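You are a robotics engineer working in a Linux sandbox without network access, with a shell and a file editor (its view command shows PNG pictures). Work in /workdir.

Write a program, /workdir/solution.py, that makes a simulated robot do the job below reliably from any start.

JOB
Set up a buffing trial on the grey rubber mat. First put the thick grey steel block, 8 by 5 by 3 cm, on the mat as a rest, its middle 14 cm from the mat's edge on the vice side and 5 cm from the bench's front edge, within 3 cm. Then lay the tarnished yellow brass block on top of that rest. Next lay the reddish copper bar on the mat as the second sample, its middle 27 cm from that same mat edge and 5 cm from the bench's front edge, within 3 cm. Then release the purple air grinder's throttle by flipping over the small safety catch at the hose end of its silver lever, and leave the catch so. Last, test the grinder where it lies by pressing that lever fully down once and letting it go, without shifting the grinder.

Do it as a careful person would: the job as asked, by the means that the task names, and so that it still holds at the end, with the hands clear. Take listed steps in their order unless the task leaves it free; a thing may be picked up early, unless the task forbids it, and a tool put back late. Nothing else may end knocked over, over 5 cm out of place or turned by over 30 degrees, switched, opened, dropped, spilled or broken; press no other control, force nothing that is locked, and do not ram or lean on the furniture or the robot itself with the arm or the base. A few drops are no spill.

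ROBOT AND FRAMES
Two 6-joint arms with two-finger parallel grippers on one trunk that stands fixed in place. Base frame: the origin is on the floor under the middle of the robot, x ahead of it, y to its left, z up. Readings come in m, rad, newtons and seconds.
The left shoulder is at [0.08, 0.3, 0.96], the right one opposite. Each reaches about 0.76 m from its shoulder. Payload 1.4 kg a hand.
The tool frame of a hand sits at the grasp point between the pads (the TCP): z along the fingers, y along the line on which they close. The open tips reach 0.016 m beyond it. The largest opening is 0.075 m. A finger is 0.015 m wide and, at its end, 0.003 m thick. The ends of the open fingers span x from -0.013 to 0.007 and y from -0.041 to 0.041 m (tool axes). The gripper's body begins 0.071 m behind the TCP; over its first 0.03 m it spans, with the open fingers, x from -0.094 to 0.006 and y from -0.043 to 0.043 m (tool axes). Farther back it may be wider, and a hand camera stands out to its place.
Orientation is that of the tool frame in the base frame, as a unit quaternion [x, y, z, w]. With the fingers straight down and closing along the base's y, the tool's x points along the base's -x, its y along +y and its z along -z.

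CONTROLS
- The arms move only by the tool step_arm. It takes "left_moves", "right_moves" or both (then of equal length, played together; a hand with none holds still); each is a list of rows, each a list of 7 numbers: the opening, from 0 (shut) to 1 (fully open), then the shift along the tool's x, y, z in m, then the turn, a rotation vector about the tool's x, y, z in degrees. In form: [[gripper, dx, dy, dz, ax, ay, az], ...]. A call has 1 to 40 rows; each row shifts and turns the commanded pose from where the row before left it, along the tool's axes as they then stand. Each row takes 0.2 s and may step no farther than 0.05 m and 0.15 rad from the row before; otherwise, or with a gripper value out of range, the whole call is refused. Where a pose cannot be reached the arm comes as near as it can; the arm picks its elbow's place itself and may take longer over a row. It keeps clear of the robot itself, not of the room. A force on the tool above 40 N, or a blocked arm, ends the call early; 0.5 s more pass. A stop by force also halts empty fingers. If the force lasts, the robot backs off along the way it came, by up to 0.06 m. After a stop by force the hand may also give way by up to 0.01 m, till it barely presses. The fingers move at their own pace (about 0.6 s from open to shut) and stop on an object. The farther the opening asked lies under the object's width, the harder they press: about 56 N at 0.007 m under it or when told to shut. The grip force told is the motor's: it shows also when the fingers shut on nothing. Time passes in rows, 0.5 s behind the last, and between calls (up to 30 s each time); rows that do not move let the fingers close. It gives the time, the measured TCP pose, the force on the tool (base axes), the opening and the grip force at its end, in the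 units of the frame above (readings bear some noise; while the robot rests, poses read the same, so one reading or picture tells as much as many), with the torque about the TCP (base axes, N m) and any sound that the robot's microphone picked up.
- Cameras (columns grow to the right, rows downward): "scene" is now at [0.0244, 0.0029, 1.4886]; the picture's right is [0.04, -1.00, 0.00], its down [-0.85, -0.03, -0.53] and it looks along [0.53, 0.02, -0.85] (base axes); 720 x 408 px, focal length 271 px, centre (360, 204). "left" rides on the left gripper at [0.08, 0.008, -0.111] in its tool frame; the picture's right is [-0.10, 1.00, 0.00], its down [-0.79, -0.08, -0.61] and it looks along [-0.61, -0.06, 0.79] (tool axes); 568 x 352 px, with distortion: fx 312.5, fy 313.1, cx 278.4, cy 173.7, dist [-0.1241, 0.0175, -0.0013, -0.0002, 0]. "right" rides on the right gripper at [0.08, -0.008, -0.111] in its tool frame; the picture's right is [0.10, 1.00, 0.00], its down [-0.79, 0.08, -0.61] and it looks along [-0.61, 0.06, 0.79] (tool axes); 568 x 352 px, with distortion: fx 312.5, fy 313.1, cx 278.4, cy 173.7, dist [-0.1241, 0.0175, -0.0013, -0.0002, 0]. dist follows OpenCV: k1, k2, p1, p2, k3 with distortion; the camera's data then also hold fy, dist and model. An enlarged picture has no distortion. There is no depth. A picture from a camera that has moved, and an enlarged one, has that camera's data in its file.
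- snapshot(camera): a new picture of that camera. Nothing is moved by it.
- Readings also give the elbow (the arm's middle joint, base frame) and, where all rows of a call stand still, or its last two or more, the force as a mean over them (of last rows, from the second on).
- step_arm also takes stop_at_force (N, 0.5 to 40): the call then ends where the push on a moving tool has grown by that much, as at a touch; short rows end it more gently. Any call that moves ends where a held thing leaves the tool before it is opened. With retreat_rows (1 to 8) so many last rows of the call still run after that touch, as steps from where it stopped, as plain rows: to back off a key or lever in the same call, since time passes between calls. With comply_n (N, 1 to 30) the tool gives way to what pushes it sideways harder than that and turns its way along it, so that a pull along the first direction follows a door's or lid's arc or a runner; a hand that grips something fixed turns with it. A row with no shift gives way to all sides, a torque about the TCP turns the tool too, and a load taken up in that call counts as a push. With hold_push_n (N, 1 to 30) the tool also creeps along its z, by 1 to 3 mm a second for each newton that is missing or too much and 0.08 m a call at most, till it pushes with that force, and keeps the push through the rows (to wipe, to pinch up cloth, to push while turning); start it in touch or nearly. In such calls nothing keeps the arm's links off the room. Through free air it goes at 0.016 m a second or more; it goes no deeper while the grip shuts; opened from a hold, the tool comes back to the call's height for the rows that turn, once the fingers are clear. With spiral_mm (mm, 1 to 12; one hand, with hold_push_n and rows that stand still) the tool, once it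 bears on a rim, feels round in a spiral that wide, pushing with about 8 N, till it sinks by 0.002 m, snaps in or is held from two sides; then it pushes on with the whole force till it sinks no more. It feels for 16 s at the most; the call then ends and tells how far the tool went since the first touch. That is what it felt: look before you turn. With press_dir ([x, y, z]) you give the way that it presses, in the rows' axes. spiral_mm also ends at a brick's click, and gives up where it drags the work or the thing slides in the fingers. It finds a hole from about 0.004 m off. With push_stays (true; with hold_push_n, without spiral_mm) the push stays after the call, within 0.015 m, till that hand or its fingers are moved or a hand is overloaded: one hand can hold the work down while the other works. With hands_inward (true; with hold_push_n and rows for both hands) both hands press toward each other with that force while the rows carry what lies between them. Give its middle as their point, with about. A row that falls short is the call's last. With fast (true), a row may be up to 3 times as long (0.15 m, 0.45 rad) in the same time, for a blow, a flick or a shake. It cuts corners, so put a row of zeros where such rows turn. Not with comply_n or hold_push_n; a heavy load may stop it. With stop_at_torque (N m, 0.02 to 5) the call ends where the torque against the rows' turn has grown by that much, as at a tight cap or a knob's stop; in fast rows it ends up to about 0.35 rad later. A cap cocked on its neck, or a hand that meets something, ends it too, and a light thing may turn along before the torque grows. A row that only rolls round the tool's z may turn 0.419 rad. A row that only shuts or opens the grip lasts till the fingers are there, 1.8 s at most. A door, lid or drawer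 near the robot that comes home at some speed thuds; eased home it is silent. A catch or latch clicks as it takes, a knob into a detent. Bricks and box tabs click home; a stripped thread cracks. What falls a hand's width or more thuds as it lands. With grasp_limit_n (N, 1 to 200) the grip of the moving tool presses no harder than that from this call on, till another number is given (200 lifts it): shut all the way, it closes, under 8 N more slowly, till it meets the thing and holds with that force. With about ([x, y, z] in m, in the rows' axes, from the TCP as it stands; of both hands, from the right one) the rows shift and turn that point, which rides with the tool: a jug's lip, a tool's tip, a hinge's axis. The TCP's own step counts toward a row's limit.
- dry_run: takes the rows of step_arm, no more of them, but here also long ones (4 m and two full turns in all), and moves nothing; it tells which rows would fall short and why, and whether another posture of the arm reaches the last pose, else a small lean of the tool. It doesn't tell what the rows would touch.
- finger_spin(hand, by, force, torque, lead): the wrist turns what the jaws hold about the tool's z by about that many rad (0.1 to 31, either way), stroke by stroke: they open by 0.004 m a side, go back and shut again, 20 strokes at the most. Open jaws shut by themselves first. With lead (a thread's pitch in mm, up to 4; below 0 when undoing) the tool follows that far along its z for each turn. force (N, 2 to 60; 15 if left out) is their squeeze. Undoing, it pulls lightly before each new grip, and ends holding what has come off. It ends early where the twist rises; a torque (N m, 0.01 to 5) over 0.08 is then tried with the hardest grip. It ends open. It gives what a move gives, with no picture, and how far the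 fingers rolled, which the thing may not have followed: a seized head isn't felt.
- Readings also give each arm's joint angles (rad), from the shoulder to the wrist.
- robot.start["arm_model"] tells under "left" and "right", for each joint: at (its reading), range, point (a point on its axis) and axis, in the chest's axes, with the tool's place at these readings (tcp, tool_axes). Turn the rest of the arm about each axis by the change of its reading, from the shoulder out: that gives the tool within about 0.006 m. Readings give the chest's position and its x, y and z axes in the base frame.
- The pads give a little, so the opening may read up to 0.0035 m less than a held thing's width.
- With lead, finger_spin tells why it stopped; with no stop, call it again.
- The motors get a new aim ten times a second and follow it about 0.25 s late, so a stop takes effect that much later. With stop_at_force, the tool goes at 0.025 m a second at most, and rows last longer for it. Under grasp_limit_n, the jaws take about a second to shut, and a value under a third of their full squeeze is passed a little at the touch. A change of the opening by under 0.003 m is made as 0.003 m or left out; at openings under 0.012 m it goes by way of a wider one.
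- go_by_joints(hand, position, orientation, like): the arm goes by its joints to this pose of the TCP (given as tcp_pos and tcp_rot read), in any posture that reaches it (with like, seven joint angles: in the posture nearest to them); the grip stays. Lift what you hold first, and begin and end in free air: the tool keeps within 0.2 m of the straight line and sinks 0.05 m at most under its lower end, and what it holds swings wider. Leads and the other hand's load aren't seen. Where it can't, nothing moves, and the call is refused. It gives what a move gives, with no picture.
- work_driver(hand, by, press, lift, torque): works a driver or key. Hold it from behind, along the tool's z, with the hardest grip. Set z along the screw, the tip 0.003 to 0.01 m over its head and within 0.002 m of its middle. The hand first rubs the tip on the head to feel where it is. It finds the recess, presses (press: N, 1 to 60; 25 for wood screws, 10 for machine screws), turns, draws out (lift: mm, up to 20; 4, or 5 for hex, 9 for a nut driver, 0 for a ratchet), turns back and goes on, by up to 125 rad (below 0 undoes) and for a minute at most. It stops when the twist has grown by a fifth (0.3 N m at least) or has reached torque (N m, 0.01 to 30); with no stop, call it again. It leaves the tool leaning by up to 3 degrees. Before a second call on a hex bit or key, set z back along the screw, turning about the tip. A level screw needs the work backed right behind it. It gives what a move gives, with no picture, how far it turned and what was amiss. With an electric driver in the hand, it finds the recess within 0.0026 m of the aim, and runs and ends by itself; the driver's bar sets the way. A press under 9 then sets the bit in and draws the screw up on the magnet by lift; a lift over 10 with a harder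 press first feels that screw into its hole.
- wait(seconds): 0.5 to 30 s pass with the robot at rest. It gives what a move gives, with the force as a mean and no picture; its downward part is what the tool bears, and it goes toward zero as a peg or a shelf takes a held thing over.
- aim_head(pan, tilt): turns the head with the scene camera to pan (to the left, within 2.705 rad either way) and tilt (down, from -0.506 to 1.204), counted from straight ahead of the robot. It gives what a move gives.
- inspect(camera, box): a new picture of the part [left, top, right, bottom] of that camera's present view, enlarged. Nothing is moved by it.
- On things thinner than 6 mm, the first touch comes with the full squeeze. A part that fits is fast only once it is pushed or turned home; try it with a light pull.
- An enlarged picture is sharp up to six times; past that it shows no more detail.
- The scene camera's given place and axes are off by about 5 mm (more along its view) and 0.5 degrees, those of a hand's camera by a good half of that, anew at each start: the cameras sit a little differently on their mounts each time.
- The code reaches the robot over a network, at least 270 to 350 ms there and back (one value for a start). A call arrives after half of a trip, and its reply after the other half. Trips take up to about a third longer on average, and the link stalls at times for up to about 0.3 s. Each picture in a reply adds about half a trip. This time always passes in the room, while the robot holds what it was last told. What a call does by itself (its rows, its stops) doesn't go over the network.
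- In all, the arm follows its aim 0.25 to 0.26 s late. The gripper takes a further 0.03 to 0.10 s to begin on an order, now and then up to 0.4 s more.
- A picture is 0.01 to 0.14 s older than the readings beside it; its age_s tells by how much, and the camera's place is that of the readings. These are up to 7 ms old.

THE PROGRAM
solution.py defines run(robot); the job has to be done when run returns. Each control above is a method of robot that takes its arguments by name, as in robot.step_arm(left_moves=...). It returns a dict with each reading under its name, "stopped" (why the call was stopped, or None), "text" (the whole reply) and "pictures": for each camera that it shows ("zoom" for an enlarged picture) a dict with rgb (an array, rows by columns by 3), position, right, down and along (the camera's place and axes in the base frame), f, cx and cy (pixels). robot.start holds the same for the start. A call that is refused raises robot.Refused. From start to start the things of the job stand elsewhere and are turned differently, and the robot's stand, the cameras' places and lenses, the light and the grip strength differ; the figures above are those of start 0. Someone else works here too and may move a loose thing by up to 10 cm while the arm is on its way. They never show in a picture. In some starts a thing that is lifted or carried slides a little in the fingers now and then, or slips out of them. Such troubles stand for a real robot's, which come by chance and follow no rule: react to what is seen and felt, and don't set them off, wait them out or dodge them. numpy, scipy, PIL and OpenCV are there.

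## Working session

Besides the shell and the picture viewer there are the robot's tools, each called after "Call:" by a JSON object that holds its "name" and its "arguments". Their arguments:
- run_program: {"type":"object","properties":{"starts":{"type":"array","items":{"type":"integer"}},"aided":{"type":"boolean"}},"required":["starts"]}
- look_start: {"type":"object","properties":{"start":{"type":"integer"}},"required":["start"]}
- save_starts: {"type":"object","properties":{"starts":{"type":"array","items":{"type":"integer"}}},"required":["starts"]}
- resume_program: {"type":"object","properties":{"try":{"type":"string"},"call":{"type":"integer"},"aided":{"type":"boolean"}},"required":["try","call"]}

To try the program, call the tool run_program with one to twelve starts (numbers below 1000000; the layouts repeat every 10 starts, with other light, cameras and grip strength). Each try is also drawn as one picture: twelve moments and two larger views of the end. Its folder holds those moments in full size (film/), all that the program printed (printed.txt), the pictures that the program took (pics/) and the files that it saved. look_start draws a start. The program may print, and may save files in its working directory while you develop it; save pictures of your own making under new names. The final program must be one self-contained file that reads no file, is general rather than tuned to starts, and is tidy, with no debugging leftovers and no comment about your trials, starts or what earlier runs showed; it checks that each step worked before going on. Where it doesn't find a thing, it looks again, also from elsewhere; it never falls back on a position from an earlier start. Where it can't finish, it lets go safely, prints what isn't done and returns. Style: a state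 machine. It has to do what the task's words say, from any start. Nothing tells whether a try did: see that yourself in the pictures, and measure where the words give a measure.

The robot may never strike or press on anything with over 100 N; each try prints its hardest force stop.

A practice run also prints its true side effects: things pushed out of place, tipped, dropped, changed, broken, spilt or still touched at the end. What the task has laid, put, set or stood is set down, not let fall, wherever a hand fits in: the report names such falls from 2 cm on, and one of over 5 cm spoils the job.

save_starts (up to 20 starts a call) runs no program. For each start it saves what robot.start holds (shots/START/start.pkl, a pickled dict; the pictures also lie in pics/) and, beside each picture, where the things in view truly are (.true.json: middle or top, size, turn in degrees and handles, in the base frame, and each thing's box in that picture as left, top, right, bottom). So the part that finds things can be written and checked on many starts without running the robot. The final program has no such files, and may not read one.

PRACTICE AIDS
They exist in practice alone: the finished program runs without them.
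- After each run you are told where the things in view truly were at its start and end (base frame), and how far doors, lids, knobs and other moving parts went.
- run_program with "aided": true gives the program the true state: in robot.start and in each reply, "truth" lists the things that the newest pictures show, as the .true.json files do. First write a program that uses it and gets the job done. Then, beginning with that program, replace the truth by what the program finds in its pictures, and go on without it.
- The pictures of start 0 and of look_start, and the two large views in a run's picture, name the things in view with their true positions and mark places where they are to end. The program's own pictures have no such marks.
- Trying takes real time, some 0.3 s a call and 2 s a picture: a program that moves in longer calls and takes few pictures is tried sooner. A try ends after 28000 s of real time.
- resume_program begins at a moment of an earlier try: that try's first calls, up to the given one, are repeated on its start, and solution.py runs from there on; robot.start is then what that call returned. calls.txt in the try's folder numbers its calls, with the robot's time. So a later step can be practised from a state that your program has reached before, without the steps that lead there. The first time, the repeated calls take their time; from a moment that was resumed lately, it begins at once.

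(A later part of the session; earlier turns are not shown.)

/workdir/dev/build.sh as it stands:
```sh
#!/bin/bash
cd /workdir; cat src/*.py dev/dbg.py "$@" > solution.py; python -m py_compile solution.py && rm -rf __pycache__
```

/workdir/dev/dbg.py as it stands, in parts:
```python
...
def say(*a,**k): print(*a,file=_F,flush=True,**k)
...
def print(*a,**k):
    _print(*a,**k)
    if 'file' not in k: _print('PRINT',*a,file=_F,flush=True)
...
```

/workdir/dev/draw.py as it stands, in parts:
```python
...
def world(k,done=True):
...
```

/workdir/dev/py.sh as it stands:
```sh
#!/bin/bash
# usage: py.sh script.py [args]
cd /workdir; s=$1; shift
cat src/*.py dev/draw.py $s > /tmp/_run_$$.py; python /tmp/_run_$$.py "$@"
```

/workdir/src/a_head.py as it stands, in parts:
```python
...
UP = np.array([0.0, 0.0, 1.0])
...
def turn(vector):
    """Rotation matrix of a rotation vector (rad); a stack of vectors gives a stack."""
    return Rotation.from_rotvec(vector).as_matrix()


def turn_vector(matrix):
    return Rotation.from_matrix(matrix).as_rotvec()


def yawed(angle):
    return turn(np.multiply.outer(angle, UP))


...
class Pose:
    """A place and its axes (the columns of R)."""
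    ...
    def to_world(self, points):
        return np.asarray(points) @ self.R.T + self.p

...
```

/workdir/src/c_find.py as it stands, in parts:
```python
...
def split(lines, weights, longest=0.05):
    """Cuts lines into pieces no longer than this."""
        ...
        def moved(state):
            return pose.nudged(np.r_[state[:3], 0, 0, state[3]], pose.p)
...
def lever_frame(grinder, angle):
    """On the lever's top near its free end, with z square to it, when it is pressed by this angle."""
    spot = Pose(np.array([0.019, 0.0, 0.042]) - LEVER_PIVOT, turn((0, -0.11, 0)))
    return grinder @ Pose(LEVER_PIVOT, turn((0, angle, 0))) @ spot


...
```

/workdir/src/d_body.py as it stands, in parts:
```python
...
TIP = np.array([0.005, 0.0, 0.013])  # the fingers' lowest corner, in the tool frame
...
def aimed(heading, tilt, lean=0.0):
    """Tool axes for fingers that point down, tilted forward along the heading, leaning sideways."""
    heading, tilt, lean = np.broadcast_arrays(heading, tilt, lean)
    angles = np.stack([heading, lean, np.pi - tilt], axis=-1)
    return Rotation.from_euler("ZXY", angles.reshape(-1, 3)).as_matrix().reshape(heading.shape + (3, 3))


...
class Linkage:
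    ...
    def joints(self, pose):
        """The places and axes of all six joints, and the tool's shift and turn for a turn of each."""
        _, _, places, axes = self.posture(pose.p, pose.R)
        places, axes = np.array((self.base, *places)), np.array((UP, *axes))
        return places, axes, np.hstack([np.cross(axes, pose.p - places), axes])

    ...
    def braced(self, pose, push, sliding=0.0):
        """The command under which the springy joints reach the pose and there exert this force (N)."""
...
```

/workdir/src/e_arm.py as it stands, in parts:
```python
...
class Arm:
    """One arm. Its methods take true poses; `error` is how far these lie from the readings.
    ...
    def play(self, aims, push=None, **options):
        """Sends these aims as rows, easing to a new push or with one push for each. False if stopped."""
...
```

Call:
{"name": "run_program", "arguments": {"starts": [20,21,5], "aided": true}}

```text
start 20: the program ran to its end; ended at 141 s after 73 calls; force stops 0; side effects: none; picture: runs/022_start20/film.png
truly, at the start (base frame, m): rough steel block middle [0.453, 0.228, 0.895], turned -55.0 degrees; rubber bench mat top [0.475, -0.16, 0.888], turned -90.0 degrees; tarnished brass block middle [0.605, 0.217, 0.89], turned 121.0 degrees; tarnished copper bar middle [0.508, 0.307, 0.888], turned 0.0 degrees; throttle lever middle [0.551, 0.001, 0.942], turned to -0.0 degrees (shut 0.0, open 10.0); vice handle middle [0.274, 0.438, 0.933], turned to -39.4 degrees (shut 0.0, open 360.0); vice jaw middle [0.368, 0.438, 0.955], slid to -0.0004 (shut -0.036, open 0.07); vice tommy bar middle [0.271, 0.48, 0.882], slid to -0.0 (shut 0.0, open 0.132); air hose coupler middle [0.53, -0.097, 0.908], turned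 -12.0 degrees; fine buffing disc middle [0.585, 0.157, 0.909], turned -12.0 degrees; coupler locking sleeve middle [0.534, -0.076, 0.908], slid to -0.0 (shut 0.0, open 0.005); grinder spindle middle [0.581, 0.136, 0.909], turned to 0.0 degrees (shut 0.0, open 360.0); rubber bench mat middle [0.631, -0.244, 0.884], turned -91.0 degrees; lamp power switch middle [0.379, 0.0, 0.767], turned to 14.0 degrees (shut -14.0, open 14.0); air die grinder middle [0.552, 0.007, 0.912], turned -12.0 degrees; stainless rag can middle [0.7, 0.34, 0.971], turned -90.0 degrees
truly, at the end (base frame, m): rough steel block middle [0.453, 0.228, 0.895], turned -55.0 degrees; rubber bench mat top [0.475, -0.16, 0.888], turned -90.0 degrees; tarnished brass block middle [0.605, 0.217, 0.89], turned 121.0 degrees; tarnished copper bar middle [0.508, 0.307, 0.888], turned 0.0 degrees; throttle lever middle [0.55, 0.001, 0.943], turned to -0.0 degrees (shut 0.0, open 10.0); vice handle middle [0.274, 0.438, 0.933], turned to -39.4 degrees (shut 0.0, open 360.0); aluminium workpiece middle [0.38, 0.435, 1.023], turned -90.0 degrees; vice tommy bar middle [0.271, 0.48, 0.882], slid to -0.0 (shut 0.0, open 0.132); vice jaw middle [0.368, 0.438, 0.955], slid to -0.0004 (shut -0.036, open 0.07)
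truly, parts that move: throttle lever turns from 0 (shut) to 10 (open) degrees: -0 at the start, -0 to 1.4 on the way, -0 at the end; vice handle turns from 0 (shut) to 360 (open) degrees: -39.4 at the start, -39.4 to -39.4 on the way, -39.4 at the end; vice jaw slides from -36 (shut) to 70 (open) mm: -0.4 at the start, -0.4 to -0.4 on the way, -0.4 at the end; vice tommy bar slides from 0 (shut) to 132 (open) mm: -0 at the start, -0 to -0 on the way, -0 at the end; coupler locking sleeve slides from 0 (shut) to 5 (open) mm: -0 at the start, -0 to -0 on the way, -0 at the end; grinder spindle turns from 0 (shut) to 360 (open) degrees: 0 at the start, 0 to 12761.5 on the way, 12761.5 at the end; lamp power switch turns from -14 (shut) to 14 (open) degrees: 14 at the start, 14 to 14 on the way, 14 at the end; throttle safety catch turns from 0 (shut) to 65 (open) degrees: -0 at the start, -0 to 64.7 on the way, 64.7 at the end
All done.

start 21: the program ran to its end; ended at 170 s after 88 calls; force stops 0; side effects: none; picture: runs/022_start21/film.png
truly, at the start (base frame, m): rough steel block middle [0.488, 0.159, 0.895], turned -40.0 degrees; rubber bench mat top [0.525, -0.21, 0.888], turned -90.0 degrees; tarnished brass block middle [0.622, 0.182, 0.89], turned 45.0 degrees; tarnished copper bar middle [0.588, 0.26, 0.888], turned 0.0 degrees; throttle lever middle [0.601, -0.049, 0.942], turned to -0.0 degrees (shut 0.0, open 10.0); vice jaw middle [0.418, 0.388, 0.955], slid to -0.0004 (shut -0.036, open 0.07); vice handle middle [0.324, 0.388, 0.933], turned to -39.4 degrees (shut 0.0, open 360.0); air hose coupler middle [0.58, -0.147, 0.908], turned -12.0 degrees; coupler locking sleeve middle [0.584, -0.126, 0.908], slid to -0.0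 (shut 0.0, open 0.005); fine buffing disc middle [0.635, 0.107, 0.909], turned -12.0 degrees; lamp power switch middle [0.429, -0.05, 0.767], turned to 14.0 degrees (shut -14.0, open 14.0); grinder spindle middle [0.631, 0.086, 0.909], turned to 0.0 degrees (shut 0.0, open 360.0); rubber bench mat middle [0.681, -0.294, 0.884], turned -91.0 degrees; air die grinder middle [0.602, -0.043, 0.912], turned -12.0 degrees; steel bushing middle [0.725, 0.088, 0.888], turned -90.0 degrees; stainless rag can middle [0.75, 0.29, 0.971], turned -90.0 degrees
truly, at the end (base frame, m): rough steel block middle [0.488, 0.159, 0.895], turned -40.0 degrees; rubber bench mat top [0.525, -0.21, 0.888], turned -90.0 degrees; tarnished brass block middle [0.622, 0.182, 0.89], turned 45.0 degrees; throttle safety catch middle [0.6, -0.076, 0.944], turned to 65.0 degrees (shut 0.0, open 65.0); throttle lever middle [0.606, -0.051, 0.942], turned to -0.0 degrees (shut 0.0, open 10.0); air die grinder middle [0.605, -0.045, 0.913], turned -14.0 degrees; coupler locking sleeve middle [0.585, -0.127, 0.909], slid to -0.0 (shut 0.0, open 0.005); air hose coupler middle [0.58, -0.147, 0.909], turned -14.0 degrees; grinder spindle middle [0.636, 0.084, 0.909], turned to 20875.3 degrees (shut 0.0, open 360.0); fine buffing disc middle [0.641, 0.105, 0.909], turned -14.0 degrees; lamp power switch middle [0.429, -0.05, 0.767], turned to 14.0 degrees (shut -14.0, open 14.0); steel bushing middle [0.725, 0.088, 0.888], turned -90.0 degrees; oil bottle nozzle cap middle [0.793, -0.012, 1.03], turned -90.0 degrees; cutting oil bottle middle [0.793, -0.012, 0.953], turned -90.0 degrees; wash bottle cap middle [0.826, -0.125, 1.067], turned -90.0 degrees; wash bottle middle [0.826, -0.107, 0.969],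 turned -90.0 degrees
truly, parts that move: throttle lever turns from 0 (shut) to 10 (open) degrees: -0 at the start, -0 to 10 on the way, -0 at the end; vice jaw slides from -36 (shut) to 70 (open) mm: -0.4 at the start, -0.4 to -0.4 on the way, -0.4 at the end; vice handle turns from 0 (shut) to 360 (open) degrees: -39.4 at the start, -39.4 to -39.4 on the way, -39.4 at the end; coupler locking sleeve slides from 0 (shut) to 5 (open) mm: -0 at the start, -0 to -0 on the way, -0 at the end; lamp power switch turns from -14 (shut) to 14 (open) degrees: 14 at the start, 14 to 14 on the way, 14 at the end; grinder spindle turns from 0 (shut) to 360 (open) degrees: 0 at the start, -0.2 to 20875.3 on the way, 20875.3 at the end; vice tommy bar slides from 0 (shut) to 132 (open) mm: -0 at the start, -0 to -0 on the way, -0 at the end; throttle safety catch turns from 0 (shut) to 65 (open) degrees: -0 at the start, -0 to 65 on the way, 65 at the end
clear: no clear way was found for the left hand
clear: no clear way was found for the left hand
clear: no clear way was found for the left hand
clear: no clear way was found for the left hand
clear: no clear way was found for the left hand
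clear: no clear way was found for the left hand
All done.

start 5: the program ran to its end; ended at 147 s after 81 calls; force stops 0; side effects: none; picture: runs/022_start5/film.png
truly, at the start (base frame, m): rough steel block middle [0.54, 0.121, 0.895], turned -142.0 degrees; rubber bench mat top [0.575, -0.26, 0.888], turned -90.0 degrees; tarnished brass block middle [0.645, 0.107, 0.89], turned -25.0 degrees; tarnished copper bar middle [0.578, 0.218, 0.888], turned 0.0 degrees; throttle safety catch middle [0.643, -0.137, 0.948], turned to -0.0 degrees (shut 0.0, open 65.0); throttle lever middle [0.651, -0.099, 0.942], turned to -0.0 degrees (shut 0.0, open 10.0); vice handle middle [0.374, 0.338, 0.933], turned to -39.4 degrees (shut 0.0, open 360.0); vice tommy bar middle [0.371, 0.38, 0.882], slid to -0.0 (shut 0.0, open 0.132); lamp power switch middle [0.479, -0.1, 0.767], turned to 14.0 degrees (shut -14.0, open 14.0); air hose coupler middle [0.63, -0.197, 0.908], turned -12.0 degrees; coupler locking sleeve middle [0.634, -0.176, 0.908], slid to -0.0 (shut 0.0, open 0.005); vice jaw middle [0.468, 0.338, 0.955], slid to -0.0004 (shut -0.036, open 0.07); aluminium workpiece middle [0.48, 0.335, 1.023], turned -90.0 degrees; rubber bench mat middle [0.731, -0.344, 0.884], turned -91.0 degrees; air die grinder middle [0.652, -0.093, 0.912], turned -12.0 degrees; grinder spindle middle [0.681, 0.036, 0.909], turned to 0.0 degrees (shut 0.0, open 360.0)
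truly, at the end (base frame, m): rough steel block middle [0.54, 0.121, 0.895], turned -142.0 degrees; rubber bench mat top [0.575, -0.26, 0.888], turned -90.0 degrees; tarnished brass block middle [0.645, 0.107, 0.89], turned -25.0 degrees; tarnished copper bar middle [0.578, 0.218, 0.888], turned 0.0 degrees; throttle safety catch middle [0.61, -0.118, 0.935], turned to 64.7 degrees (shut 0.0, open 65.0); throttle lever middle [0.615, -0.093, 0.934], turned to -0.0 degrees (shut 0.0, open 10.0); vice handle middle [0.374, 0.338, 0.933], turned to -39.4 degrees (shut 0.0, open 360.0); vice tommy bar middle [0.371, 0.38, 0.882], slid to -0.0 (shut 0.0, open 0.132); aluminium workpiece middle [0.48, 0.335, 1.023], turned -90.0 degrees; vice jaw middle [0.468, 0.338, 0.955], slid to -0.0004 (shut -0.036, open 0.07)
truly, parts that move: throttle safety catch turns from 0 (shut) to 65 (open) degrees: -0 at the start, -0 to 64.7 on the way, 64.7 at the end; throttle lever turns from 0 (shut) to 10 (open) degrees: -0 at the start, -0 to 0.3 on the way, -0 at the end; vice handle turns from 0 (shut) to 360 (open) degrees: -39.4 at the start, -39.4 to -39.4 on the way, -39.4 at the end; vice tommy bar slides from 0 (shut) to 132 (open) mm: -0 at the start, -0 to -0 on the way, -0 at the end; lamp power switch turns from -14 (shut) to 14 (open) degrees: 14 at the start, 14 to 14 on the way, 14 at the end; coupler locking sleeve slides from 0 (shut) to 5 (open) mm: -0 at the start, -0 to -0 on the way, -0 at the end; vice jaw slides from -36 (shut) to 70 (open) mm: -0.4 at the start, -0.4 to -0.4 on the way, -0.4 at the end; grinder spindle turns from 0 (shut) to 360 (open) degrees: 0 at the start, 0 to 8032.2 on the way, 8032.2 at the end
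press: the hand was stopped on the lever
All done.
```

```bash
cd /workdir; for k in 20 21 5; do echo == $k; grep -v "^ t\|^MOUNT\|^PRINT clear" runs/022_start$k/log.txt | sed 's/np.float64//; s/edge.*grinder/g/; s/ steel\[.*//' | cut -c1-150; done
```

```text
== 20
SURVEY d03 23s g (array([158.5, -90.1,  29. ]), '77 roll -1 lean -14')
TOUCH left [-90.   0. 133.]
MATCH d04 True firm 0.95 err [-2.4  8.8 -2.9][1.4 0.8 0.3] 1.4s
MATCH d05 True firm 0.97 err [-3.   5.5 -5.9][1.5 0.3 0.3] 1.0s
MATCH d06 True firm 0.96 err [-3.6  5.5 -7.1][1.5 0.2 0.4] 1.1s
   twist tip [-52.4  -0.4  36.6] w2.2 F0.0 c 56.6 l -0.0 g [0. 0. 0.] roll 1
   twist tip [-50.9  -0.3  35. ] w2.2 F0.0 c 61.2 l -0.0 g [0. 0. 0.] roll 1
   twist tip [-50.4  -0.4  34.8] w2.2 F0.0 c 64.4 l -0.0 g [-1.  -0.2  0. ] roll 2 heard: click
   leave tip [-51.6  -1.7  36.9] w8.6 F0.0 c 64.3 l -0.0 g [-1.  -0.2  0. ] roll 2
   leave tip [-34.1  -1.7  45.7] w8.6 F0.0 c 64.4 l -0.0 g [-1.  -0.2  0. ] roll 1
   leave tip [-34.6  -2.1  61.1] w8.6 F0.0 c 64.4 l -0.0 g [-1.  -0.2  0. ] roll 1
SURVEY d07 10s g (array([159.4, -90.2,  29. ]), '77 roll -0 lean 46')
TOUCH left [-100.3    0.   115. ]
MATCH d08 True firm 0.94 err [-2.7  8.8 -3.9][1.5 0.7 0.4] 1.4s
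MATCH d09 True firm 0.96 err [-4.6  7.2 -8.1][0.9 0.7 0.9] 1.1s
MATCH d10 True firm 0.97 err [-4.6  8.4 -9.4][0.9 0.9 1.1] 1.3s
   steer tip [19.9 -1.4 53.4] w3.5 F0.0 c 64.4 l -0.0 g [-1.  -0.2  0. ] roll 1
MATCH d11 True firm 0.97 err [-2.5 10.  -8.8][0.7 1.1 1.1] 1.1s
   steer tip [18.   0.2 47. ] w3.5 F0.0 c 64.4 l -0.0 g [-1.  -0.2  0. ] roll 1
MATCH d12 True firm 0.96 err [-2.5 11.3 -8.7][0.7 1.2 1.3] 1.2s
   press tip [18.3 -0.1 42.9] w3.5 F1.5 c 64.4 l -0.0 g [-1.2  0.8  0. ] roll 0
   press tip [18.7  0.2 43.1] w3.5 F2.8 c 64.5 l -0.0 g [-0.2  1.   0. ] roll -1
   press tip [19.5  0.1 43.2] w3.5 F4.1 c 64.5 l -0.0 g [-0.2  1.   0. ] roll -1
   press tip [19.5 -0.1 42.9] w3.5 F5.4 c 64.5 l -0.0 g [-0.2  1.   0. ] roll -1
   press tip [19.5 -0.8 43.2] w3.5 F6.7 c 64.6 l -0.0 g [-0.2  1.   0. ] roll -1
   press tip [19.4  0.3 41.6] w3.5 F8.0 c 64.6 l 1.4 g [-0.2  1.   0. ] roll -2
   press tip [19.9 -1.1 42.4] w3.5 F8.0 c 64.7 l 1.2 g [-0.2  1.   0. ] roll 0 heard: click, thud
   relea tip [18.4  0.1 44. ] w3.5 F0.0 c 64.7 l -0.0 g [-0.2  1.   0. ] roll -1
   relea tip [18.3  0.3 62. ] w3.5 F0.0 c 64.7 l -0.0 g [-0.2  1.   0. ] roll -1
SURVEY d13 10s g (array([158.9, -90.1,  29. ]), '77 roll -2 lean 46')
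PRINT All done.
== 21
SURVEY d03 24s g (array([159. , -90.7,  29. ]), '78 roll -1 lean -11')
TOUCH left [-94.   0. 119.]
MATCH d04 True firm 0.93 err [ 12.7  24.5 -15.1][ 3.4  2.4 -0.1] 1.5s
MATCH d05 True firm 0.96 err [ 19.3  20.1 -20.4][4.4 2.  0.1] 1.0s
MATCH d06 True firm 0.95 err [ 19.5  20.3 -21.4][4.3 1.9 0.5] 1.1s
   steer tip [-63.9  -3.8  44.8] w20.6 F0.0 c -0.0 l -0.0 g [0. 0. 0.] roll 0
MATCH d07 True firm 0.95 err [ 20.   19.2 -21.8][4.4 1.8 0.4] 1.0s
   steer tip [-62.6  -0.4  35.8] w20.6 F0.0 c -0.0 l -0.0 g [0. 0. 0.] roll 0
MATCH d08 True firm 0.96 err [ 19.5  20.2 -21.5][4.2 1.6 0.4] 1.0s
   steer tip [-62.7  -1.1  43.6] w20.6 F0.0 c -0.0 l -0.0 g [0. 0. 0.] roll 0
MATCH d09 True firm 0.95 err [ 19.7  20.3 -19.9][4.3 1.5 0.3] 0.9s
   steer tip [-63.8  -0.1  34.4] w20.6 F0.0 c -0.0 l -0.0 g [0. 0. 0.] roll 0
MATCH d10 True firm 0.95 err [ 20.   21.5 -19.9][4.1 1.4 0.5] 1.0s
   steer tip [-61.8  -1.9  38.6] w20.6 F0.0 c -0.0 l -0.0 g [0. 0. 0.] roll 0
   twist tip [-47.7  -1.2  40. ] w2.3 F0.0 c 55.7 l -0.0 g [-0.6 -2.2  1. ] roll 1
   twist tip [-47.4  -0.6  38.8] w2.3 F0.0 c 61.4 l -0.0 g [-0.6 -2.2  1. ] roll 2
   twist tip [-46.3  -1.3  38.4] w2.3 F0.0 c 64.3 l -0.0 g [-0.4 -3.1  1. ] roll 2 heard: click
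   leave tip [-47.6  -2.8  39.4] w8.7 F0.0 c 65.0 l -0.0 g [-1.1 -4.3  1. ] roll 3
   leave tip [-35.1  -1.8  46.2] w8.7 F0.0 c 65.0 l -0.0 g [-1.3 -3.4  1. ] roll 1
   leave tip [-33.2  -2.2  63. ] w8.7 F0.0 c 65.0 l -0.0 g [-1.3 -3.4  1. ] roll 1
SURVEY d11 10s g (array([162.1, -91.9,  29. ]), '77 roll 1 lean 49')
TOUCH left [-100.3    0.   115. ]
MATCH d12 True firm 0.94 err [ 14.5  22.9 -13.5][ 3.9  3.3 -0. ] 1.2s
MATCH d13 True firm 0.96 err [ 17.5  19.4 -22.1][3.6 3.5 0.2] 1.0s
MATCH d14 True firm 0.96 err [ 17.5  20.4 -23.2][3.7 3.7 0.5] 0.9s
   steer tip [18.8 -1.7 52.8] w4.3 F0.0 c 65.0 l -0.0 g [-1.3 -3.4  1. ] roll 1
MATCH d15 True firm 0.96 err [ 18.2  20.6 -21.9][3.7 3.9 0.6] 0.9s
   steer tip [19.2 -0.9 47.9] w4.3 F0.0 c 65.0 l -0.0 g [-1.3 -3.4  1. ] roll 1
MATCH d16 True firm 0.93 err [ 18.   20.2 -21.9][3.8 4.  0.9] 1.0s
   press tip [20.3 -1.1 44.3] w4.3 F1.5 c 65.0 l -0.0 g [-1.3 -3.4  1. ] roll 3
   press tip [21.  -0.3 44.3] w4.3 F2.8 c 65.0 l -0.0 g [-1.3 -3.4  1. ] roll 3
   press tip [22.3  1.5 40.3] w4.3 F4.1 c 65.0 l 2.6 g [-1.3 -3.4  1. ] roll 2
   press tip [23.2  1.7 34.2] w4.3 F5.4 c 65.0 l 6.5 g [-1.3 -3.4  1. ] roll 2 heard: click
   press tip [24.5  0.8 27.3] w4.3 F6.7 c 65.0 l 10.0 g [-1.3 -3.4  1. ] roll 1 heard: thud
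   press tip [21.6 -1.9 26.8] w4.3 F8.0 c 65.0 l 10.0 g [-1.  -4.3  1. ] roll 5
   press tip [22.7 -1.2 27.8] w4.3 F8.0 c 65.0 l 10.0 g [-1.  -4.3  1. ] roll 5
   relea tip [20.3  1.3 44.5] w4.3 F0.0 c 65.0 l -0.0 g [-1.3 -3.4  1. ] roll 3
   relea tip [19.7  0.2 63. ] w4.3 F0.0 c 65.0 l -0.0 g [-1.3 -3.4  1. ] roll 3
PRINT All done.
== 5
SURVEY d03 21s g (array([159.8, -91. ,  29. ]), '78 roll 0 lean -10')
TOUCH right [-90.   0. 115.]
MATCH d04 True firm 0.95 err [-2.   3.2 -5. ][-2.2  1.3  0.5] 1.4s
MATCH d05 True firm 0.93 err [ 2.3  8.6 -9. ][-2.1  1.2  0.9] 0.9s
MATCH d06 True firm 0.97 err [ 6.7  6.4 -9.4][-1.9  1.   1.9] 1.1s
   steer tip [-63.8  -3.5  37.7] w20.2 F0.0 c -0.0 l -0.0 g [0. 0. 0.] roll 0
MATCH d07 True firm 0.97 err [  9.    4.4 -10.8][-1.9  1.1  0.8] 1.1s
   steer tip [-62.3  -3.1  40.3] w20.2 F0.0 c -0.0 l -0.0 g [0. 0. 0.] roll 0
MATCH d08 True firm 0.97 err [  8.7   4.4 -10.8][-1.8  1.1  0.5] 1.1s
   twist tip [-50.5  -1.7  33.7] w2.2 F0.0 c 55.0 l -0.0 g [-0.8 -1.2  1. ] roll -1
   twist tip [-50.1  -2.1  32.4] w2.2 F0.0 c 60.2 l -0.0 g [-0.8 -1.2  1. ] roll -1
   twist tip [-49.6  -2.2  32. ] w2.2 F0.0 c 63.2 l -0.0 g [-0.6 -2.2  1. ] roll -1 heard: click
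   leave tip [-50.4  -2.5  33.4] w8.5 F0.0 c 64.4 l -0.0 g [-0.6 -2.2  1. ] roll -1
   leave tip [-34.5  -2.7  49.7] w8.5 F0.0 c 64.2 l -0.0 g [-0.6 -2.2  1. ] roll -1
   leave tip [-33.9  -0.9  60.2] w8.5 F0.0 c 64.2 l -0.0 g [-0.6 -2.2  1. ] roll -1
SURVEY d09 9s g (array([161.4, -91.2,  29. ]), '81 roll -0 lean 49')
TOUCH right [-94.   0. 115.]
MATCH d10 True firm 0.95 err [-2.1  3.1 -5.2][-2.1  1.2  0.6] 1.3s
MATCH d11 True firm 0.97 err [  3.9   8.9 -10.3][-2.5  0.9  0.6] 1.1s
MATCH d12 True firm 0.98 err [  3.3   9.1 -11.1][-2.8  0.8  0.7] 1.0s
   steer tip [18.5  1.6 47.9] w4.6 F0.0 c 64.2 l -0.0 g [-0.7 -2.1  1. ] roll -1
MATCH d13 True firm 0.98 err [  3.    9.  -10.3][-2.8  0.5  0.6] 1.1s
   steer tip [18.3 -0.2 50. ] w4.6 F0.0 c 64.2 l -0.0 g [-0.7 -2.1  1. ] roll -1
MATCH d14 True firm 0.98 err [ 2.9  9.1 -9.7][-2.8  0.4  0.6] 1.1s
   steer tip [19.3 -0.8 49.4] w4.6 F0.0 c 64.2 l -0.0 g [-0.7 -2.1  1. ] roll -1
MATCH d15 True firm 0.98 err [ 2.8  9.  -9.7][-2.8  0.3  0.6] 1.0s
   press tip [19.4 -1.6 44.5] w4.6 F1.5 c 64.3 l -0.0 g [-0.5 -3.1  1. ] roll 3
   press tip [18.9  0.5 45.2] w4.6 F2.8 c 64.3 l -0.0 g [-0.5 -3.1  1. ] roll 3
   press tip [19.1 -0.3 44.6] w4.6 F4.1 c 64.4 l -0.0 g [-0.5 -3.1  1. ] roll 3
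   press tip [20.  -1.  44.8] w4.6 F5.4 c 64.4 l -0.0 g [-0.3 -4.1  1. ] roll 3
   press tip [18.9 -0.2 44.4] w4.6 F6.7 c 64.4 l 0.1 g [-0.3 -4.1  1. ] roll 3
   press tip [17.7  2.1 43.5] w4.6 F8.0 c 64.5 l 0.3 g [-0.5 -3.1  1. ] roll 3
   press tip [ 15.6 -19.1  45.6] w4.6 F0.0 c 64.6 l -0.0 g [-0.7 -8.2  1. ] roll 14 heard: click, thud stopped in row 15 (right hand): the arm was blo
PRINT press: the hand was stopped on the lever
SURVEY d16 8s g None
PRINT All done.
```

```bash
cd /workdir; grep -n "" runs/022_start20/calls.txt | sed -n 54,70p | cut -c1-150; grep "^ t" runs/022_start5/log.txt | tail -7 | cut -c1-420; grep -h "blocked" runs/0[01]*/log.txt runs/02[01]*/log.txt | grep "^ t" | cut -c1-250 | head -5
```

```text
54:54 105.1 s inspect
55:55 107.6 s step_arm
56:56 108.0 s inspect
57:57 110.7 s step_arm
58:58 112.8 s step_arm
59:59 114.0 s step_arm
60:60 115.3 s step_arm
61:61 116.6 s step_arm
62:62 117.9 s step_arm
63:63 119.2 s step_arm
64:64 124.8 s step_arm
65:65 127.2 s step_arm
66:66 129.1 s step_arm
67:67 131.2 s step_arm
68:68 137.3 s step_arm
69:69 137.6 s inspect
70:70 138.2 s inspect
 t120.5 r play<stroke n2 p[653.2 -49.2 962.6] lag[-3.3 -0.8 -5.1][-0.8  1.1  0.4] w4.6  
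 t124.2 r play<stroke n25 p[673.3 -52.9 963.8] lag[16.9 -4.5  1.1][-7.5 -3.1 -2.7] w4.6 stopped in row 15 (right hand): the arm was blocked (hand on something outside); the commanded pose is now the measured one heard: click, thud stops so far: 1 
 t125.4 r relax<recover n2 p[670.7 -53.4 957.5] lag[-2.6 -0.5 -6.3][-0.7  1.5  0.3] w4.6  stops so far: 1 
 t127.4 r follow<clear n6 p[616.3 -40.9 956.1] lag[ -9.7  -0.3 -31.8][-3.1  6.4  1.2] w4.6  stops so far: 1 
 t133.0 r follow<travel n22 p[ 215.3 -458.  1090.4] lag[34.9 14.  30.3][-4.2  4.3  3.3] w4.6  right hand out of reach, approached as far as the arm can: row 21 (row 21: joint 4 at its end (1 is at the shoulder); short by 0.01 m and 0.017 rad) stops so far: 1 
 t137.9 r follow<travel n18 p[ 533.9  -72.8 1023.1] lag[-4.2 -0.2  6.8][0.5 0.1 0.1] w4.6  stops so far: 1 
 t142.9 r follow<travel n19 p[ 178.  -472.3 1063.2] lag[-2.4 -0.3  3.1][0.7 0.2 0. ] w4.6  stops so far: 1 
 t 54.9 l experiment<run n10 p[618.2  71.  947.8] lag[ 8.2 -5.2  8.6][-1.5 -2.6 -0.3] F[0.3 0.2 1.6] w0.0 stopped in row 10 (left hand): the arm was blocked (hand on something outside); the commanded pose is now the measured one stops so far: 1 
 t109.4 r experiment<run n2 p[ 529.1 -153.   910. ] lag[ 4.7 -1.3  4.5][-0.1 -2.  -0.7] F[-0.3  0.3  1.1] w0.0 stopped in row 2 (right hand): the arm was blocked (hand on something outside); the commanded pose is now the measured one stops so far: 1 
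 t132.1 l bear<press n2 p[597.4  44.2 942.6] lag[13.5 -2.2  2.4][-1.3 -3.4  1. ] F[ 0.7 -0.3  0.7] w0.0 stopped in row 2 (left hand): the arm was blocked (hand on something outside); the commanded pose is now the measured one stops so far: 1 
 t 62.1 r trial<experiment n2 p[503.4 -71.4 908.6] lag[4.9 4.1 3.7][ 1.  -1.   0.3] F[-0.4 -0.6  0.5] w0.0 stopped in row 2 (right hand): the arm was blocked (hand on something outside); the commanded pose is now the measured one stops so far: 1 
 t 72.9 r trial<experiment n25 p[491.3 -76.5 904.5] lag[-5.5 -1.3 -0.3][1.  0.1 0.6] F[-6.  -1.3  0.7] w0.0 stopped in row 25 (right hand): the arm was blocked (hand on something outside); the commanded pose is now the measured one stops so far: 2 
```

```bash
cd /workdir; cat > /tmp/exp2.py <<'E'
def experiment(robot):
    side='left'; r=robot.start
    def P(r): return Pose(np.array(r[side+'_tcp_pos']),Rotation.from_quat(r[side+'_tcp_rot']).as_matrix())
    p0=P(r); G=yawed(np.radians(77))
    def show(tag,r):
        T={x['name']:x for x in r.get('truth') or []}; p=P(r)
        txt=[l for l in r['text'].split('\n') if not l.startswith(('left_','right_','clock','chest','head','left joints','right joints','pictures','stops so'))]
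        c=T.get('throttle safety catch',{})
        say(tag,'t',r['clock'],'d',(p.to_world(TIP)-p0.to_world(TIP))@G*1000,np.degrees(turn_vector(p.R@p0.R.T))@G,'F',np.array(r[side+'_ft_force'])@G,'l',T.get('throttle lever',{}).get('now'),'roll',round(np.degrees(np.arcsin(c.get('axis',(0,0,0))[2]))),*txt)
    show('0',r)
    still=[0.004/0.075,0,0,0,0,0,0]
    for n in (4,7,10,13,16):
        r=robot.step_arm(left_moves=[still]*10,hold_push_n=n,push_stays=True,press_dir=(P(r).R.T@-UP).tolist()); show(n,r)
        if r['stopped']: break
    r=robot.wait(seconds=1); show('wait',r)
E
dev/build.sh /tmp/exp2.py
```

```text
(no output)
```

Call:
{"name": "resume_program", "arguments": {"try": "022_start20", "call": 58, "aided": true}}

```text
start 20: the program ran to its end; ended at 129 s after 6 calls; force stops 0; side effects: mat is still touched; picture: runs/023_start20/film.png
truly, at the start (base frame, m): rough steel block middle [0.453, 0.228, 0.895], turned -55.0 degrees; rubber bench mat top [0.475, -0.16, 0.888], turned -90.0 degrees; tarnished brass block middle [0.605, 0.217, 0.89], turned 121.0 degrees; tarnished copper bar middle [0.508, 0.307, 0.888], turned 0.0 degrees; throttle lever middle [0.551, 0.001, 0.942], turned to -0.0 degrees (shut 0.0, open 10.0); vice handle middle [0.274, 0.438, 0.933], turned to -39.4 degrees (shut 0.0, open 360.0); vice jaw middle [0.368, 0.438, 0.955], slid to -0.0004 (shut -0.036, open 0.07); vice tommy bar middle [0.271, 0.48, 0.882], slid to -0.0 (shut 0.0, open 0.132); air hose coupler middle [0.53, -0.097, 0.908], turned -12.0 degrees; fine buffing disc middle [0.585, 0.157, 0.909], turned -12.0 degrees; coupler locking sleeve middle [0.534, -0.076, 0.908], slid to -0.0 (shut 0.0, open 0.005); grinder spindle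 middle [0.581, 0.136, 0.909], turned to 0.0 degrees (shut 0.0, open 360.0); rubber bench mat middle [0.631, -0.244, 0.884], turned -91.0 degrees; lamp power switch middle [0.379, 0.0, 0.767], turned to 14.0 degrees (shut -14.0, open 14.0); air die grinder middle [0.552, 0.007, 0.912], turned -12.0 degrees; stainless rag can middle [0.7, 0.34, 0.971], turned -90.0 degrees
truly, at the end (base frame, m): rough steel block middle [0.453, 0.228, 0.895], turned -55.0 degrees; rubber bench mat top [0.475, -0.16, 0.888], turned -90.0 degrees; tarnished brass block middle [0.605, 0.217, 0.89], turned 121.0 degrees; throttle lever middle [0.572, -0.003, 0.94], turned to -0.0 degrees (shut 0.0, open 10.0); air die grinder middle [0.562, 0.004, 0.912], turned -12.0 degrees; coupler locking sleeve middle [0.542, -0.078, 0.909], slid to -0.0 (shut 0.0, open 0.005); air hose coupler middle [0.538, -0.098, 0.909], turned -12.0 degrees; cutting oil bottle middle [0.743, 0.038, 0.953], turned -90.0 degrees; oil bottle nozzle cap middle [0.743, 0.038, 1.03], turned -90.0 degrees; wash bottle middle [0.776, -0.057, 0.969], turned -90.0 degrees; drilled steel strap middle [0.721, 0.183, 0.881], turned -129.0 degrees; pin punch middle [0.775, 0.121, 0.885], turned 174.0 degrees; centre drill middle [0.748, 0.175, 0.883], turned -105.0 degrees; scriber clamp nut middle [0.807, 0.065, 0.978], turned to 0.0 degrees (shut 0.0, open 120.0); short steel key middle [0.774, 0.145, 0.885], turned -67.0 degrees; wash bottle cap middle [0.776, -0.075, 1.067], turned -90.0 degrees
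truly, parts that move: throttle lever turns from 0 (shut) to 10 (open) degrees: -0 at the start, -0 to -0 on the way, -0 at the end; vice handle turns from 0 (shut) to 360 (open) degrees: -39.4 at the start, -39.4 to -39.4 on the way, -39.4 at the end; vice jaw slides from -36 (shut) to 70 (open) mm: -0.4 at the start, -0.4 to -0.4 on the way, -0.4 at the end; vice tommy bar slides from 0 (shut) to 132 (open) mm: -0 at the start, -0 to -0 on the way, -0 at the end; coupler locking sleeve slides from 0 (shut) to 5 (open) mm: -0 at the start, -0 to -0 on the way, -0 at the end; grinder spindle turns from 0 (shut) to 360 (open) degrees: 0 at the start, 0 to 0 on the way, 0 at the end; lamp power switch turns from -14 (shut) to 14 (open) degrees: 14 at the start, 14 to 14 on the way, 14 at the end; scriber clamp nut turns from 0 (shut) to 120 (open) degrees: 0 at the start, 0 to 0 on the way, 0 at the end
```

```bash
cd /workdir; cat $(ls -d runs/* | tail -1)/log.txt | cut -c1-330
```

```text
0 t 112.8 d [0. 0. 0.] [0. 0. 0.] F [1.6 4.  1.1] l -0.0 roll 0
4 t 115.6 d [-0.2 -5.8 -1.3] [-1.9  0.4  0.3] F [ 0.  -0.1  3.9] l -0.0 roll 0
7 t 118.5 d [ -0.7 -12.9  -3.7] [-4.9  1.3  0.8] F [0.2 0.6 5.3] l -0.0 roll 0
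10 t 121.3 d [ -1.2 -18.5  -5.9] [-8.7  2.5  1. ] F [-0.4  0.7  8.1] l -0.0 roll 0
13 t 124.2 d [ -1.4 -21.2  -6.5] [-11.2   3.1   1.1] F [ 0.1 -0.5 13.9] l -0.0 roll 0
16 t 127.1 d [ -1.9 -20.2  -6.2] [-11.6   3.    0.9] F [-0.8 -1.6 17.4] l -0.0 roll 0
wait t 129.0 d [ -1.8 -20.2  -6. ] [-11.6   2.9   0.8] F [-1.  -0.6 17.6] l -0.0 roll 0
```

```bash
cd /workdir; cat > /tmp/exp2.py <<'E'
def experiment(robot):
    side='left'; r=robot.start
    if 'arm_model' not in r:
        s0=_pk.load(open('/workdir/shots/0/start.pkl','rb')); r['arm_model']=s0['arm_model']; r['chest position']=s0['chest position']
    arm=Arm(robot,side); arm.opening=0.004; G=yawed(np.radians(77)); n=G@turn((0,-0.11,0))[:,2]
    arm.push=-1.5*n; arm.command=arm.linkage.braced(arm.reading,arm.push); p0=arm.pose; base=Pose(p0.p,p0.R)
    def show(tag):
        r=arm.reply; T={x['name']:x for x in r.get('truth') or []}; p=arm.pose
        txt=[l[:60] for l in r['text'].split('\n') if not l.startswith(('left_','right_','clock','chest','head','left joints','right joints','pictures','stops so'))]
        c=T.get('throttle safety catch',{})
        say(tag,'t%.1f'%r['clock'],'d',(p.to_world(TIP)-p0.to_world(TIP))@G*1000,np.degrees(turn_vector(p.R@p0.R.T))@G,'F',np.array(r[side+'_ft_force'])@G,'l',T.get('throttle lever',{}).get('now'),'roll',round(np.degrees(np.arcsin(c.get('axis',(0,0,0))[2]))),*txt)
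    for name,opt in (('comply',lambda f:dict(comply_n=30)),('hold',lambda f:dict(hold_push_n=float(f),push_stays=True,press_dir=(arm.command.R.T@-n).tolist()))):
        off=np.zeros(3); ok=True
        for f in (4,6,8,10,12,14,16,18,20):
            dz=(arm.tip-p0.to_world(TIP))@n
            ok=arm.play([base.moved(off+dz*n)]*2,-f*n,**opt(f)); show(f'{name} {f}')
            if not ok: break
            off=off-0.6*G[:,1]*((arm.tip-p0.to_world(TIP))@G[:,1])
        if ok: arm.play([base.moved(off+dz*n*s) for s in np.linspace(1,0,12)],-1.5*n); show('back')
        else: arm.play([Pose(arm.aim.p+0.005*UP,arm.aim.R),base.moved(0.005*UP),base,base],-1.5*n); show('again')
E
dev/build.sh /tmp/exp2.py
```

```text
(no output)
```

Call:
{"name": "resume_program", "arguments": {"try": "022_start20", "call": 58, "aided": true}}

```text
start 20: the program ran to its end; ended at 129 s after 11 calls; force stops 0; side effects: none; picture: runs/024_start20/film.png
truly, at the start (base frame, m): rough steel block middle [0.453, 0.228, 0.895], turned -55.0 degrees; rubber bench mat top [0.475, -0.16, 0.888], turned -90.0 degrees; tarnished brass block middle [0.605, 0.217, 0.89], turned 121.0 degrees; tarnished copper bar middle [0.508, 0.307, 0.888], turned 0.0 degrees; throttle lever middle [0.551, 0.001, 0.942], turned to -0.0 degrees (shut 0.0, open 10.0); vice handle middle [0.274, 0.438, 0.933], turned to -39.4 degrees (shut 0.0, open 360.0); vice jaw middle [0.368, 0.438, 0.955], slid to -0.0004 (shut -0.036, open 0.07); vice tommy bar middle [0.271, 0.48, 0.882], slid to -0.0 (shut 0.0, open 0.132); air hose coupler middle [0.53, -0.097, 0.908], turned -12.0 degrees; fine buffing disc middle [0.585, 0.157, 0.909], turned -12.0 degrees; coupler locking sleeve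 middle [0.534, -0.076, 0.908], slid to -0.0 (shut 0.0, open 0.005); grinder spindle middle [0.581, 0.136, 0.909], turned to 0.0 degrees (shut 0.0, open 360.0); rubber bench mat middle [0.631, -0.244, 0.884], turned -91.0 degrees; lamp power switch middle [0.379, 0.0, 0.767], turned to 14.0 degrees (shut -14.0, open 14.0); air die grinder middle [0.552, 0.007, 0.912], turned -12.0 degrees; stainless rag can middle [0.7, 0.34, 0.971], turned -90.0 degrees
truly, at the end (base frame, m): rough steel block middle [0.453, 0.228, 0.895], turned -55.0 degrees; rubber bench mat top [0.475, -0.16, 0.888], turned -90.0 degrees; tarnished brass block middle [0.605, 0.217, 0.89], turned 121.0 degrees; throttle safety catch middle [0.597, -0.036, 0.926], turned to 64.7 degrees (shut 0.0, open 65.0); throttle lever middle [0.601, -0.01, 0.925], turned to -0.0 degrees (shut 0.0, open 10.0); air die grinder middle [0.577, 0.001, 0.91], turned -12.0 degrees; grinder spindle middle [0.602, 0.131, 0.909], turned to 408.9 degrees (shut 0.0, open 360.0); fine buffing disc middle [0.607, 0.152, 0.909], turned 167.0 degrees; coupler locking sleeve middle [0.556, -0.081, 0.908], slid to -0.0 (shut 0.0, open 0.005); air hose coupler middle [0.551, -0.101, 0.908], turned -12.0 degrees; steel bushing middle [0.675, 0.138, 0.888], turned -90.0 degrees; cutting oil bottle middle [0.743, 0.038, 0.953], turned -90.0 degrees; oil bottle nozzle cap middle [0.743, 0.038, 1.03], turned -90.0 degrees; drilled steel strap middle [0.721, 0.183, 0.881], turned -129.0 degrees; pin punch middle [0.775, 0.121, 0.885], turned 174.0 degrees; lamp power switch middle [0.379, 0.0, 0.767], turned to 14.0 degrees (shut -14.0, open 14.0)
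truly, parts that move: throttle lever turns from 0 (shut) to 10 (open) degrees: -0 at the start, -0 to 1.4 on the way, -0 at the end; vice handle turns from 0 (shut) to 360 (open) degrees: -39.4 at the start, -39.4 to -39.4 on the way, -39.4 at the end; vice jaw slides from -36 (shut) to 70 (open) mm: -0.4 at the start, -0.4 to -0.4 on the way, -0.4 at the end; vice tommy bar slides from 0 (shut) to 132 (open) mm: -0 at the start, -0 to -0 on the way, -0 at the end; coupler locking sleeve slides from 0 (shut) to 5 (open) mm: -0 at the start, -0 to -0 on the way, -0 at the end; grinder spindle turns from 0 (shut) to 360 (open) degrees: 0 at the start, 0 to 409 on the way, 408.9 at the end; lamp power switch turns from -14 (shut) to 14 (open) degrees: 14 at the start, 14 to 14 on the way, 14 at the end; throttle safety catch turns from 0 (shut) to 65 (open) degrees: 64.4 at the start, 64.4 to 64.7 on the way, 64.7 at the end
```

```bash
cd /workdir; grep -v "^ t" $(ls -d runs/* | tail -1)/log.txt | cut -c1-200
```

```text
comply 4 t114.0 d [ 0.8 -0.5  0.1] [ 0.1  0.  -0.1] F [0.8 3.2 3.6] l -0.0 roll 0
comply 6 t115.3 d [-0.4 -0.2  0.3] [ 0.2 -0.  -0. ] F [ 0.2 -0.4  6.1] l -0.0 roll -1
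comply 8 t116.6 d [ 1.   0.7 -0.9] [ 0.8 -0.2  0.1] F [-1.2 -1.6  7.2] l 1.4 roll -2
comply 10 t118.4 d [ 1.2 -3.5  1.6] [-0.5  0.1  0.4] F [-0.4 -0.9  0.6] l -0.0 roll 22 stopped in row 2 (left hand): the arm was blocked (hand on s
again t120.1 d [  2.6  13.5 -26.7] [ 4.8 -1.4 -0.5] F [1.3 1.9 1.2] l -0.0 roll 35
hold 4 t121.4 d [  4.7   7.2 -29.7] [ 1.1 -0.6 -0.3] F [-1.4  2.2  9.2] l -0.0 roll 49
hold 6 t122.6 d [  4.7  -1.7 -26.5] [-0.1 -0.4 -0.2] F [-0.5  4.8 11.3] l -0.0 roll 64
hold 8 t123.9 d [  4.7   3.3 -27.5] [ 1.4 -0.8 -0.5] F [-0.7  2.7  9.1] l -0.0 roll 55
hold 10 t125.2 d [  4.7   3.  -28.8] [ 1.4 -0.9 -0.4] F [ 0.1  6.7 15.8] l -0.0 roll 55
hold 12 t127.0 d [  4.2  -1.3 -23.6] [ 0.4 -0.6 -0.3] F [0.1 0.3 0.3] l -0.0 roll 60 stopped in row 2 (left hand): the arm was blocked (hand on s
again t128.6 d [  4.2  11.2 -27.9] [ 4.8 -1.3  0.2] F [-0.8 -2.4  1.4] l -0.0 roll 60
```

```bash
cd /workdir; cat > /tmp/k.py <<'E'
for k,ai,h,t,fs in ((0,0,-100,65,(8,10)),(1,0,-100,65,(8,)),(5,1,-94,65,(8,)),(5,0,-105,65,(8,)),(0,1,-20,43,(12,)),(3,1,-25,57,(10.5,12)),(5,1,-30,61,(9,10.5))):
    b,arms=world(k,False); g=b.grinder; F=lever_frame(g,0); arm=arms[ai]
    P=F@Pose(-aimed(np.radians(h),np.radians(t))@TIP,aimed(np.radians(h),np.radians(t)))
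    for f in fs:
        B=arm.linkage.braced(P,-f*1.055*F.R[:,2]); _,_,m=arm.linkage.joints(P)
        print(k,arm.side,h,t,f,'lag %.0f mm %.3f rad'%(np.linalg.norm(B.p-P.p)*1000,np.linalg.norm(turn_vector(B.R@P.R.T))),np.round(m[:,:3]@(-f*1.055*F.R[:,2])/arm.linkage.STIFFNESS,3))
E
dev/py.sh /tmp/k.py; grep -h "blocked" runs/021*/log.txt | grep -v "^ t" | cut -c1-120
```

```text
0 left -100 65 8 lag 87 mm 0.268 rad [ 0.006  0.056  0.046  0.166 -0.004 -0.   ]
0 left -100 65 10 lag 108 mm 0.335 rad [ 0.008  0.07   0.057  0.208 -0.005 -0.   ]
1 left -100 65 8 lag 94 mm 0.275 rad [ 0.007  0.063  0.047  0.166 -0.002 -0.   ]
5 right -94 65 8 lag 82 mm 0.240 rad [ 0.006  0.064  0.042  0.126 -0.054 -0.   ]
5 left -105 65 8 lag 102 mm 0.285 rad [ 0.008  0.07   0.047  0.167 -0.006  0.   ]
0 right -20 43 12 lag 101 mm 0.302 rad [ 0.007  0.091  0.059  0.151  0.032 -0.   ]
3 right -25 57 10.5 lag 106 mm 0.313 rad [0.007 0.082 0.056 0.175 0.031 0.   ]
3 right -25 57 12 lag 120 mm 0.358 rad [0.008 0.093 0.064 0.2   0.035 0.   ]
5 right -30 61 9 lag 96 mm 0.280 rad [ 0.007  0.073  0.049  0.158  0.025 -0.   ]
5 right -30 61 10.5 lag 112 mm 0.327 rad [ 0.008  0.085  0.057  0.185  0.029 -0.   ]
```

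```bash
cd /workdir; grep "^ t" runs/022_start21/log.txt | sed -n 9,24p | cut -c1-130;  grep "^ t" runs/022_start5/log.txt | sed -n 9,20p | cut -c1-130
```

```text
 t 46.7 l set_opening<come_over n1 p[ 508.5    7.6 1002.7] lag[ 2.2 -2.8  1.9][-0.6 -0.5 -0.1] w20.6  
 t 48.7 l follow<travel n5 p[582.6 -79.3 995.9] lag[-0.2 -1.3 -0.3][-0.4 -0.1  0. ] w20.6  
 t 50.5 l close_in<come_over n5 p[598.1 -78.8 981. ] lag[2.1 0.2 1.6][-0.4 -0.6 -0.1] w20.6  
 t 53.1 l close_in<settle n2 p[596.1 -80.4 970.4] lag[ 0.7  0.8 -6.3][0.5 0.4 0.2] w20.6  
 t 54.3 l close_in<settle n2 p[594.7 -79.6 981. ] lag[-0.4  1.6 -2.6][ 0.1  0.3 -0. ] w20.6  
 t 55.5 l close_in<settle n1 p[597.6 -82.5 988. ] lag[ 1.7 -0.6  6.1][-0.9 -0.9  0. ] w20.6  
 t 57.6 l close_in<pinch n6 p[594.9 -75.3 951. ] lag[-0.1  1.2 -2.2][-0.2  0.1 -0. ] w20.6  
 t 60.4 l close_in<steer_to n2 p[598.8 -78.1 964.2] lag[ 2.3 -0.3  4.5][-0.6 -0.5  0. ] w20.6  
 t 62.9 l close_in<steer_to n1 p[595.9 -76.3 955.4] lag[ 1.   0.9 -0.4][-0.2 -0.1 -0.1] w20.6  
 t 65.4 l close_in<steer_to n1 p[596.4 -76.4 963.1] lag[1.  1.2 4.2][-0.3 -0.1 -0.2] w20.6  
 t 67.9 l close_in<steer_to n1 p[595.3 -77.3 954. ] lag[-0.4  0.8 -2.2][ 0.   0.3 -0.3] w20.6  
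 t 70.6 l close_in<steer_to n1 p[597.4 -75.9 958.2] lag[ 0.5  1.8 -2.3][ 0.4  0.6 -0.1] w20.6  
 t 71.8 l set_opening<pinch n1 p[598.2 -75.8 958.9] lag[ 1.3  1.9 -1.6][-0.   0.1  0.2] w2.3  
 t 76.7 l twist_catch<flip n20 p[601.3 -53.6 956.7] lag[-1.   3.1  3.8][ 0.1  0.6 -0.3] w2.3  
 t 77.9 l twist_catch<flip n2 p[600.9 -52.5 954.8] lag[-1.8  2.8  3.3][-0.1  0.7 -0.5] w2.3  
 t 79.1 l twist_catch<flip n2 p[601.9 -51.3 954. ] lag[-0.9  3.2  3.5][-0.1  0.8 -0.2] w2.3  heard: click 
 t 41.4 r set_opening<come_over n1 p[ 533.1  -70.9 1012.1] lag[-0.1 -1.2  0.3][-0.1  0.1  0.1] w20.2  
 t 43.6 r follow<travel n6 p[ 626.4 -134.7  989.4] lag[ 0.1 -2.7 -5.4][0.1 0.6 0.1] w20.2  
 t 45.2 r close_in<come_over n4 p[ 638.9 -132.2  981.9] lag[-0.9 -1.2 -2. ][0.1 0.3 0.3] w20.2  
 t 47.8 r close_in<settle n2 p[ 640.4 -130.6  975.5] lag[-1.   0.4 -4.8][-0.2  0.6  0.5] w20.2  
 t 48.8 r close_in<settle n1 p[ 639.5 -132.3  979. ] lag[-1.4  1.1 -3.6][-0.3  0.5  0.6] w20.2  
 t 50.6 r close_in<pinch n5 p[ 641.3 -130.4  959.7] lag[-0.4  0.9 -2.6][-0.   0.3  0.2] w20.2  
 t 53.1 r close_in<steer_to n1 p[ 641.4 -131.   956.7] lag[-0.4  0.6 -4.7][-0.2  0.5  0.2] w20.2  
 t 55.7 r close_in<steer_to n1 p[ 641.2 -129.4  959.3] lag[-0.2  1.9 -3.5][-0.2  0.4  0.1] w20.2  
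 t 58.5 r set_opening<pinch n1 p[ 640.5 -128.1  959.5] lag[-0.6  3.2 -3.3][-0.   0.4  0.5] w2.2  
 t 63.3 r twist_catch<flip n20 p[ 643.7 -109.5  950.3] lag[-0.6 -0.1 -3.9][ 0.3  0.2 -0.2] w2.2  
 t 64.5 r twist_catch<flip n2 p[ 644.3 -108.5  948.4] lag[-0.3 -0.6 -4.4][ 0.2  0.3 -0.3] w2.2  
 t 65.7 r twist_catch<flip n2 p[ 644.6 -107.8  947.6] lag[-0.1 -0.7 -4.3][ 0.2  0.4 -0.1] w2.2  heard: click 
```

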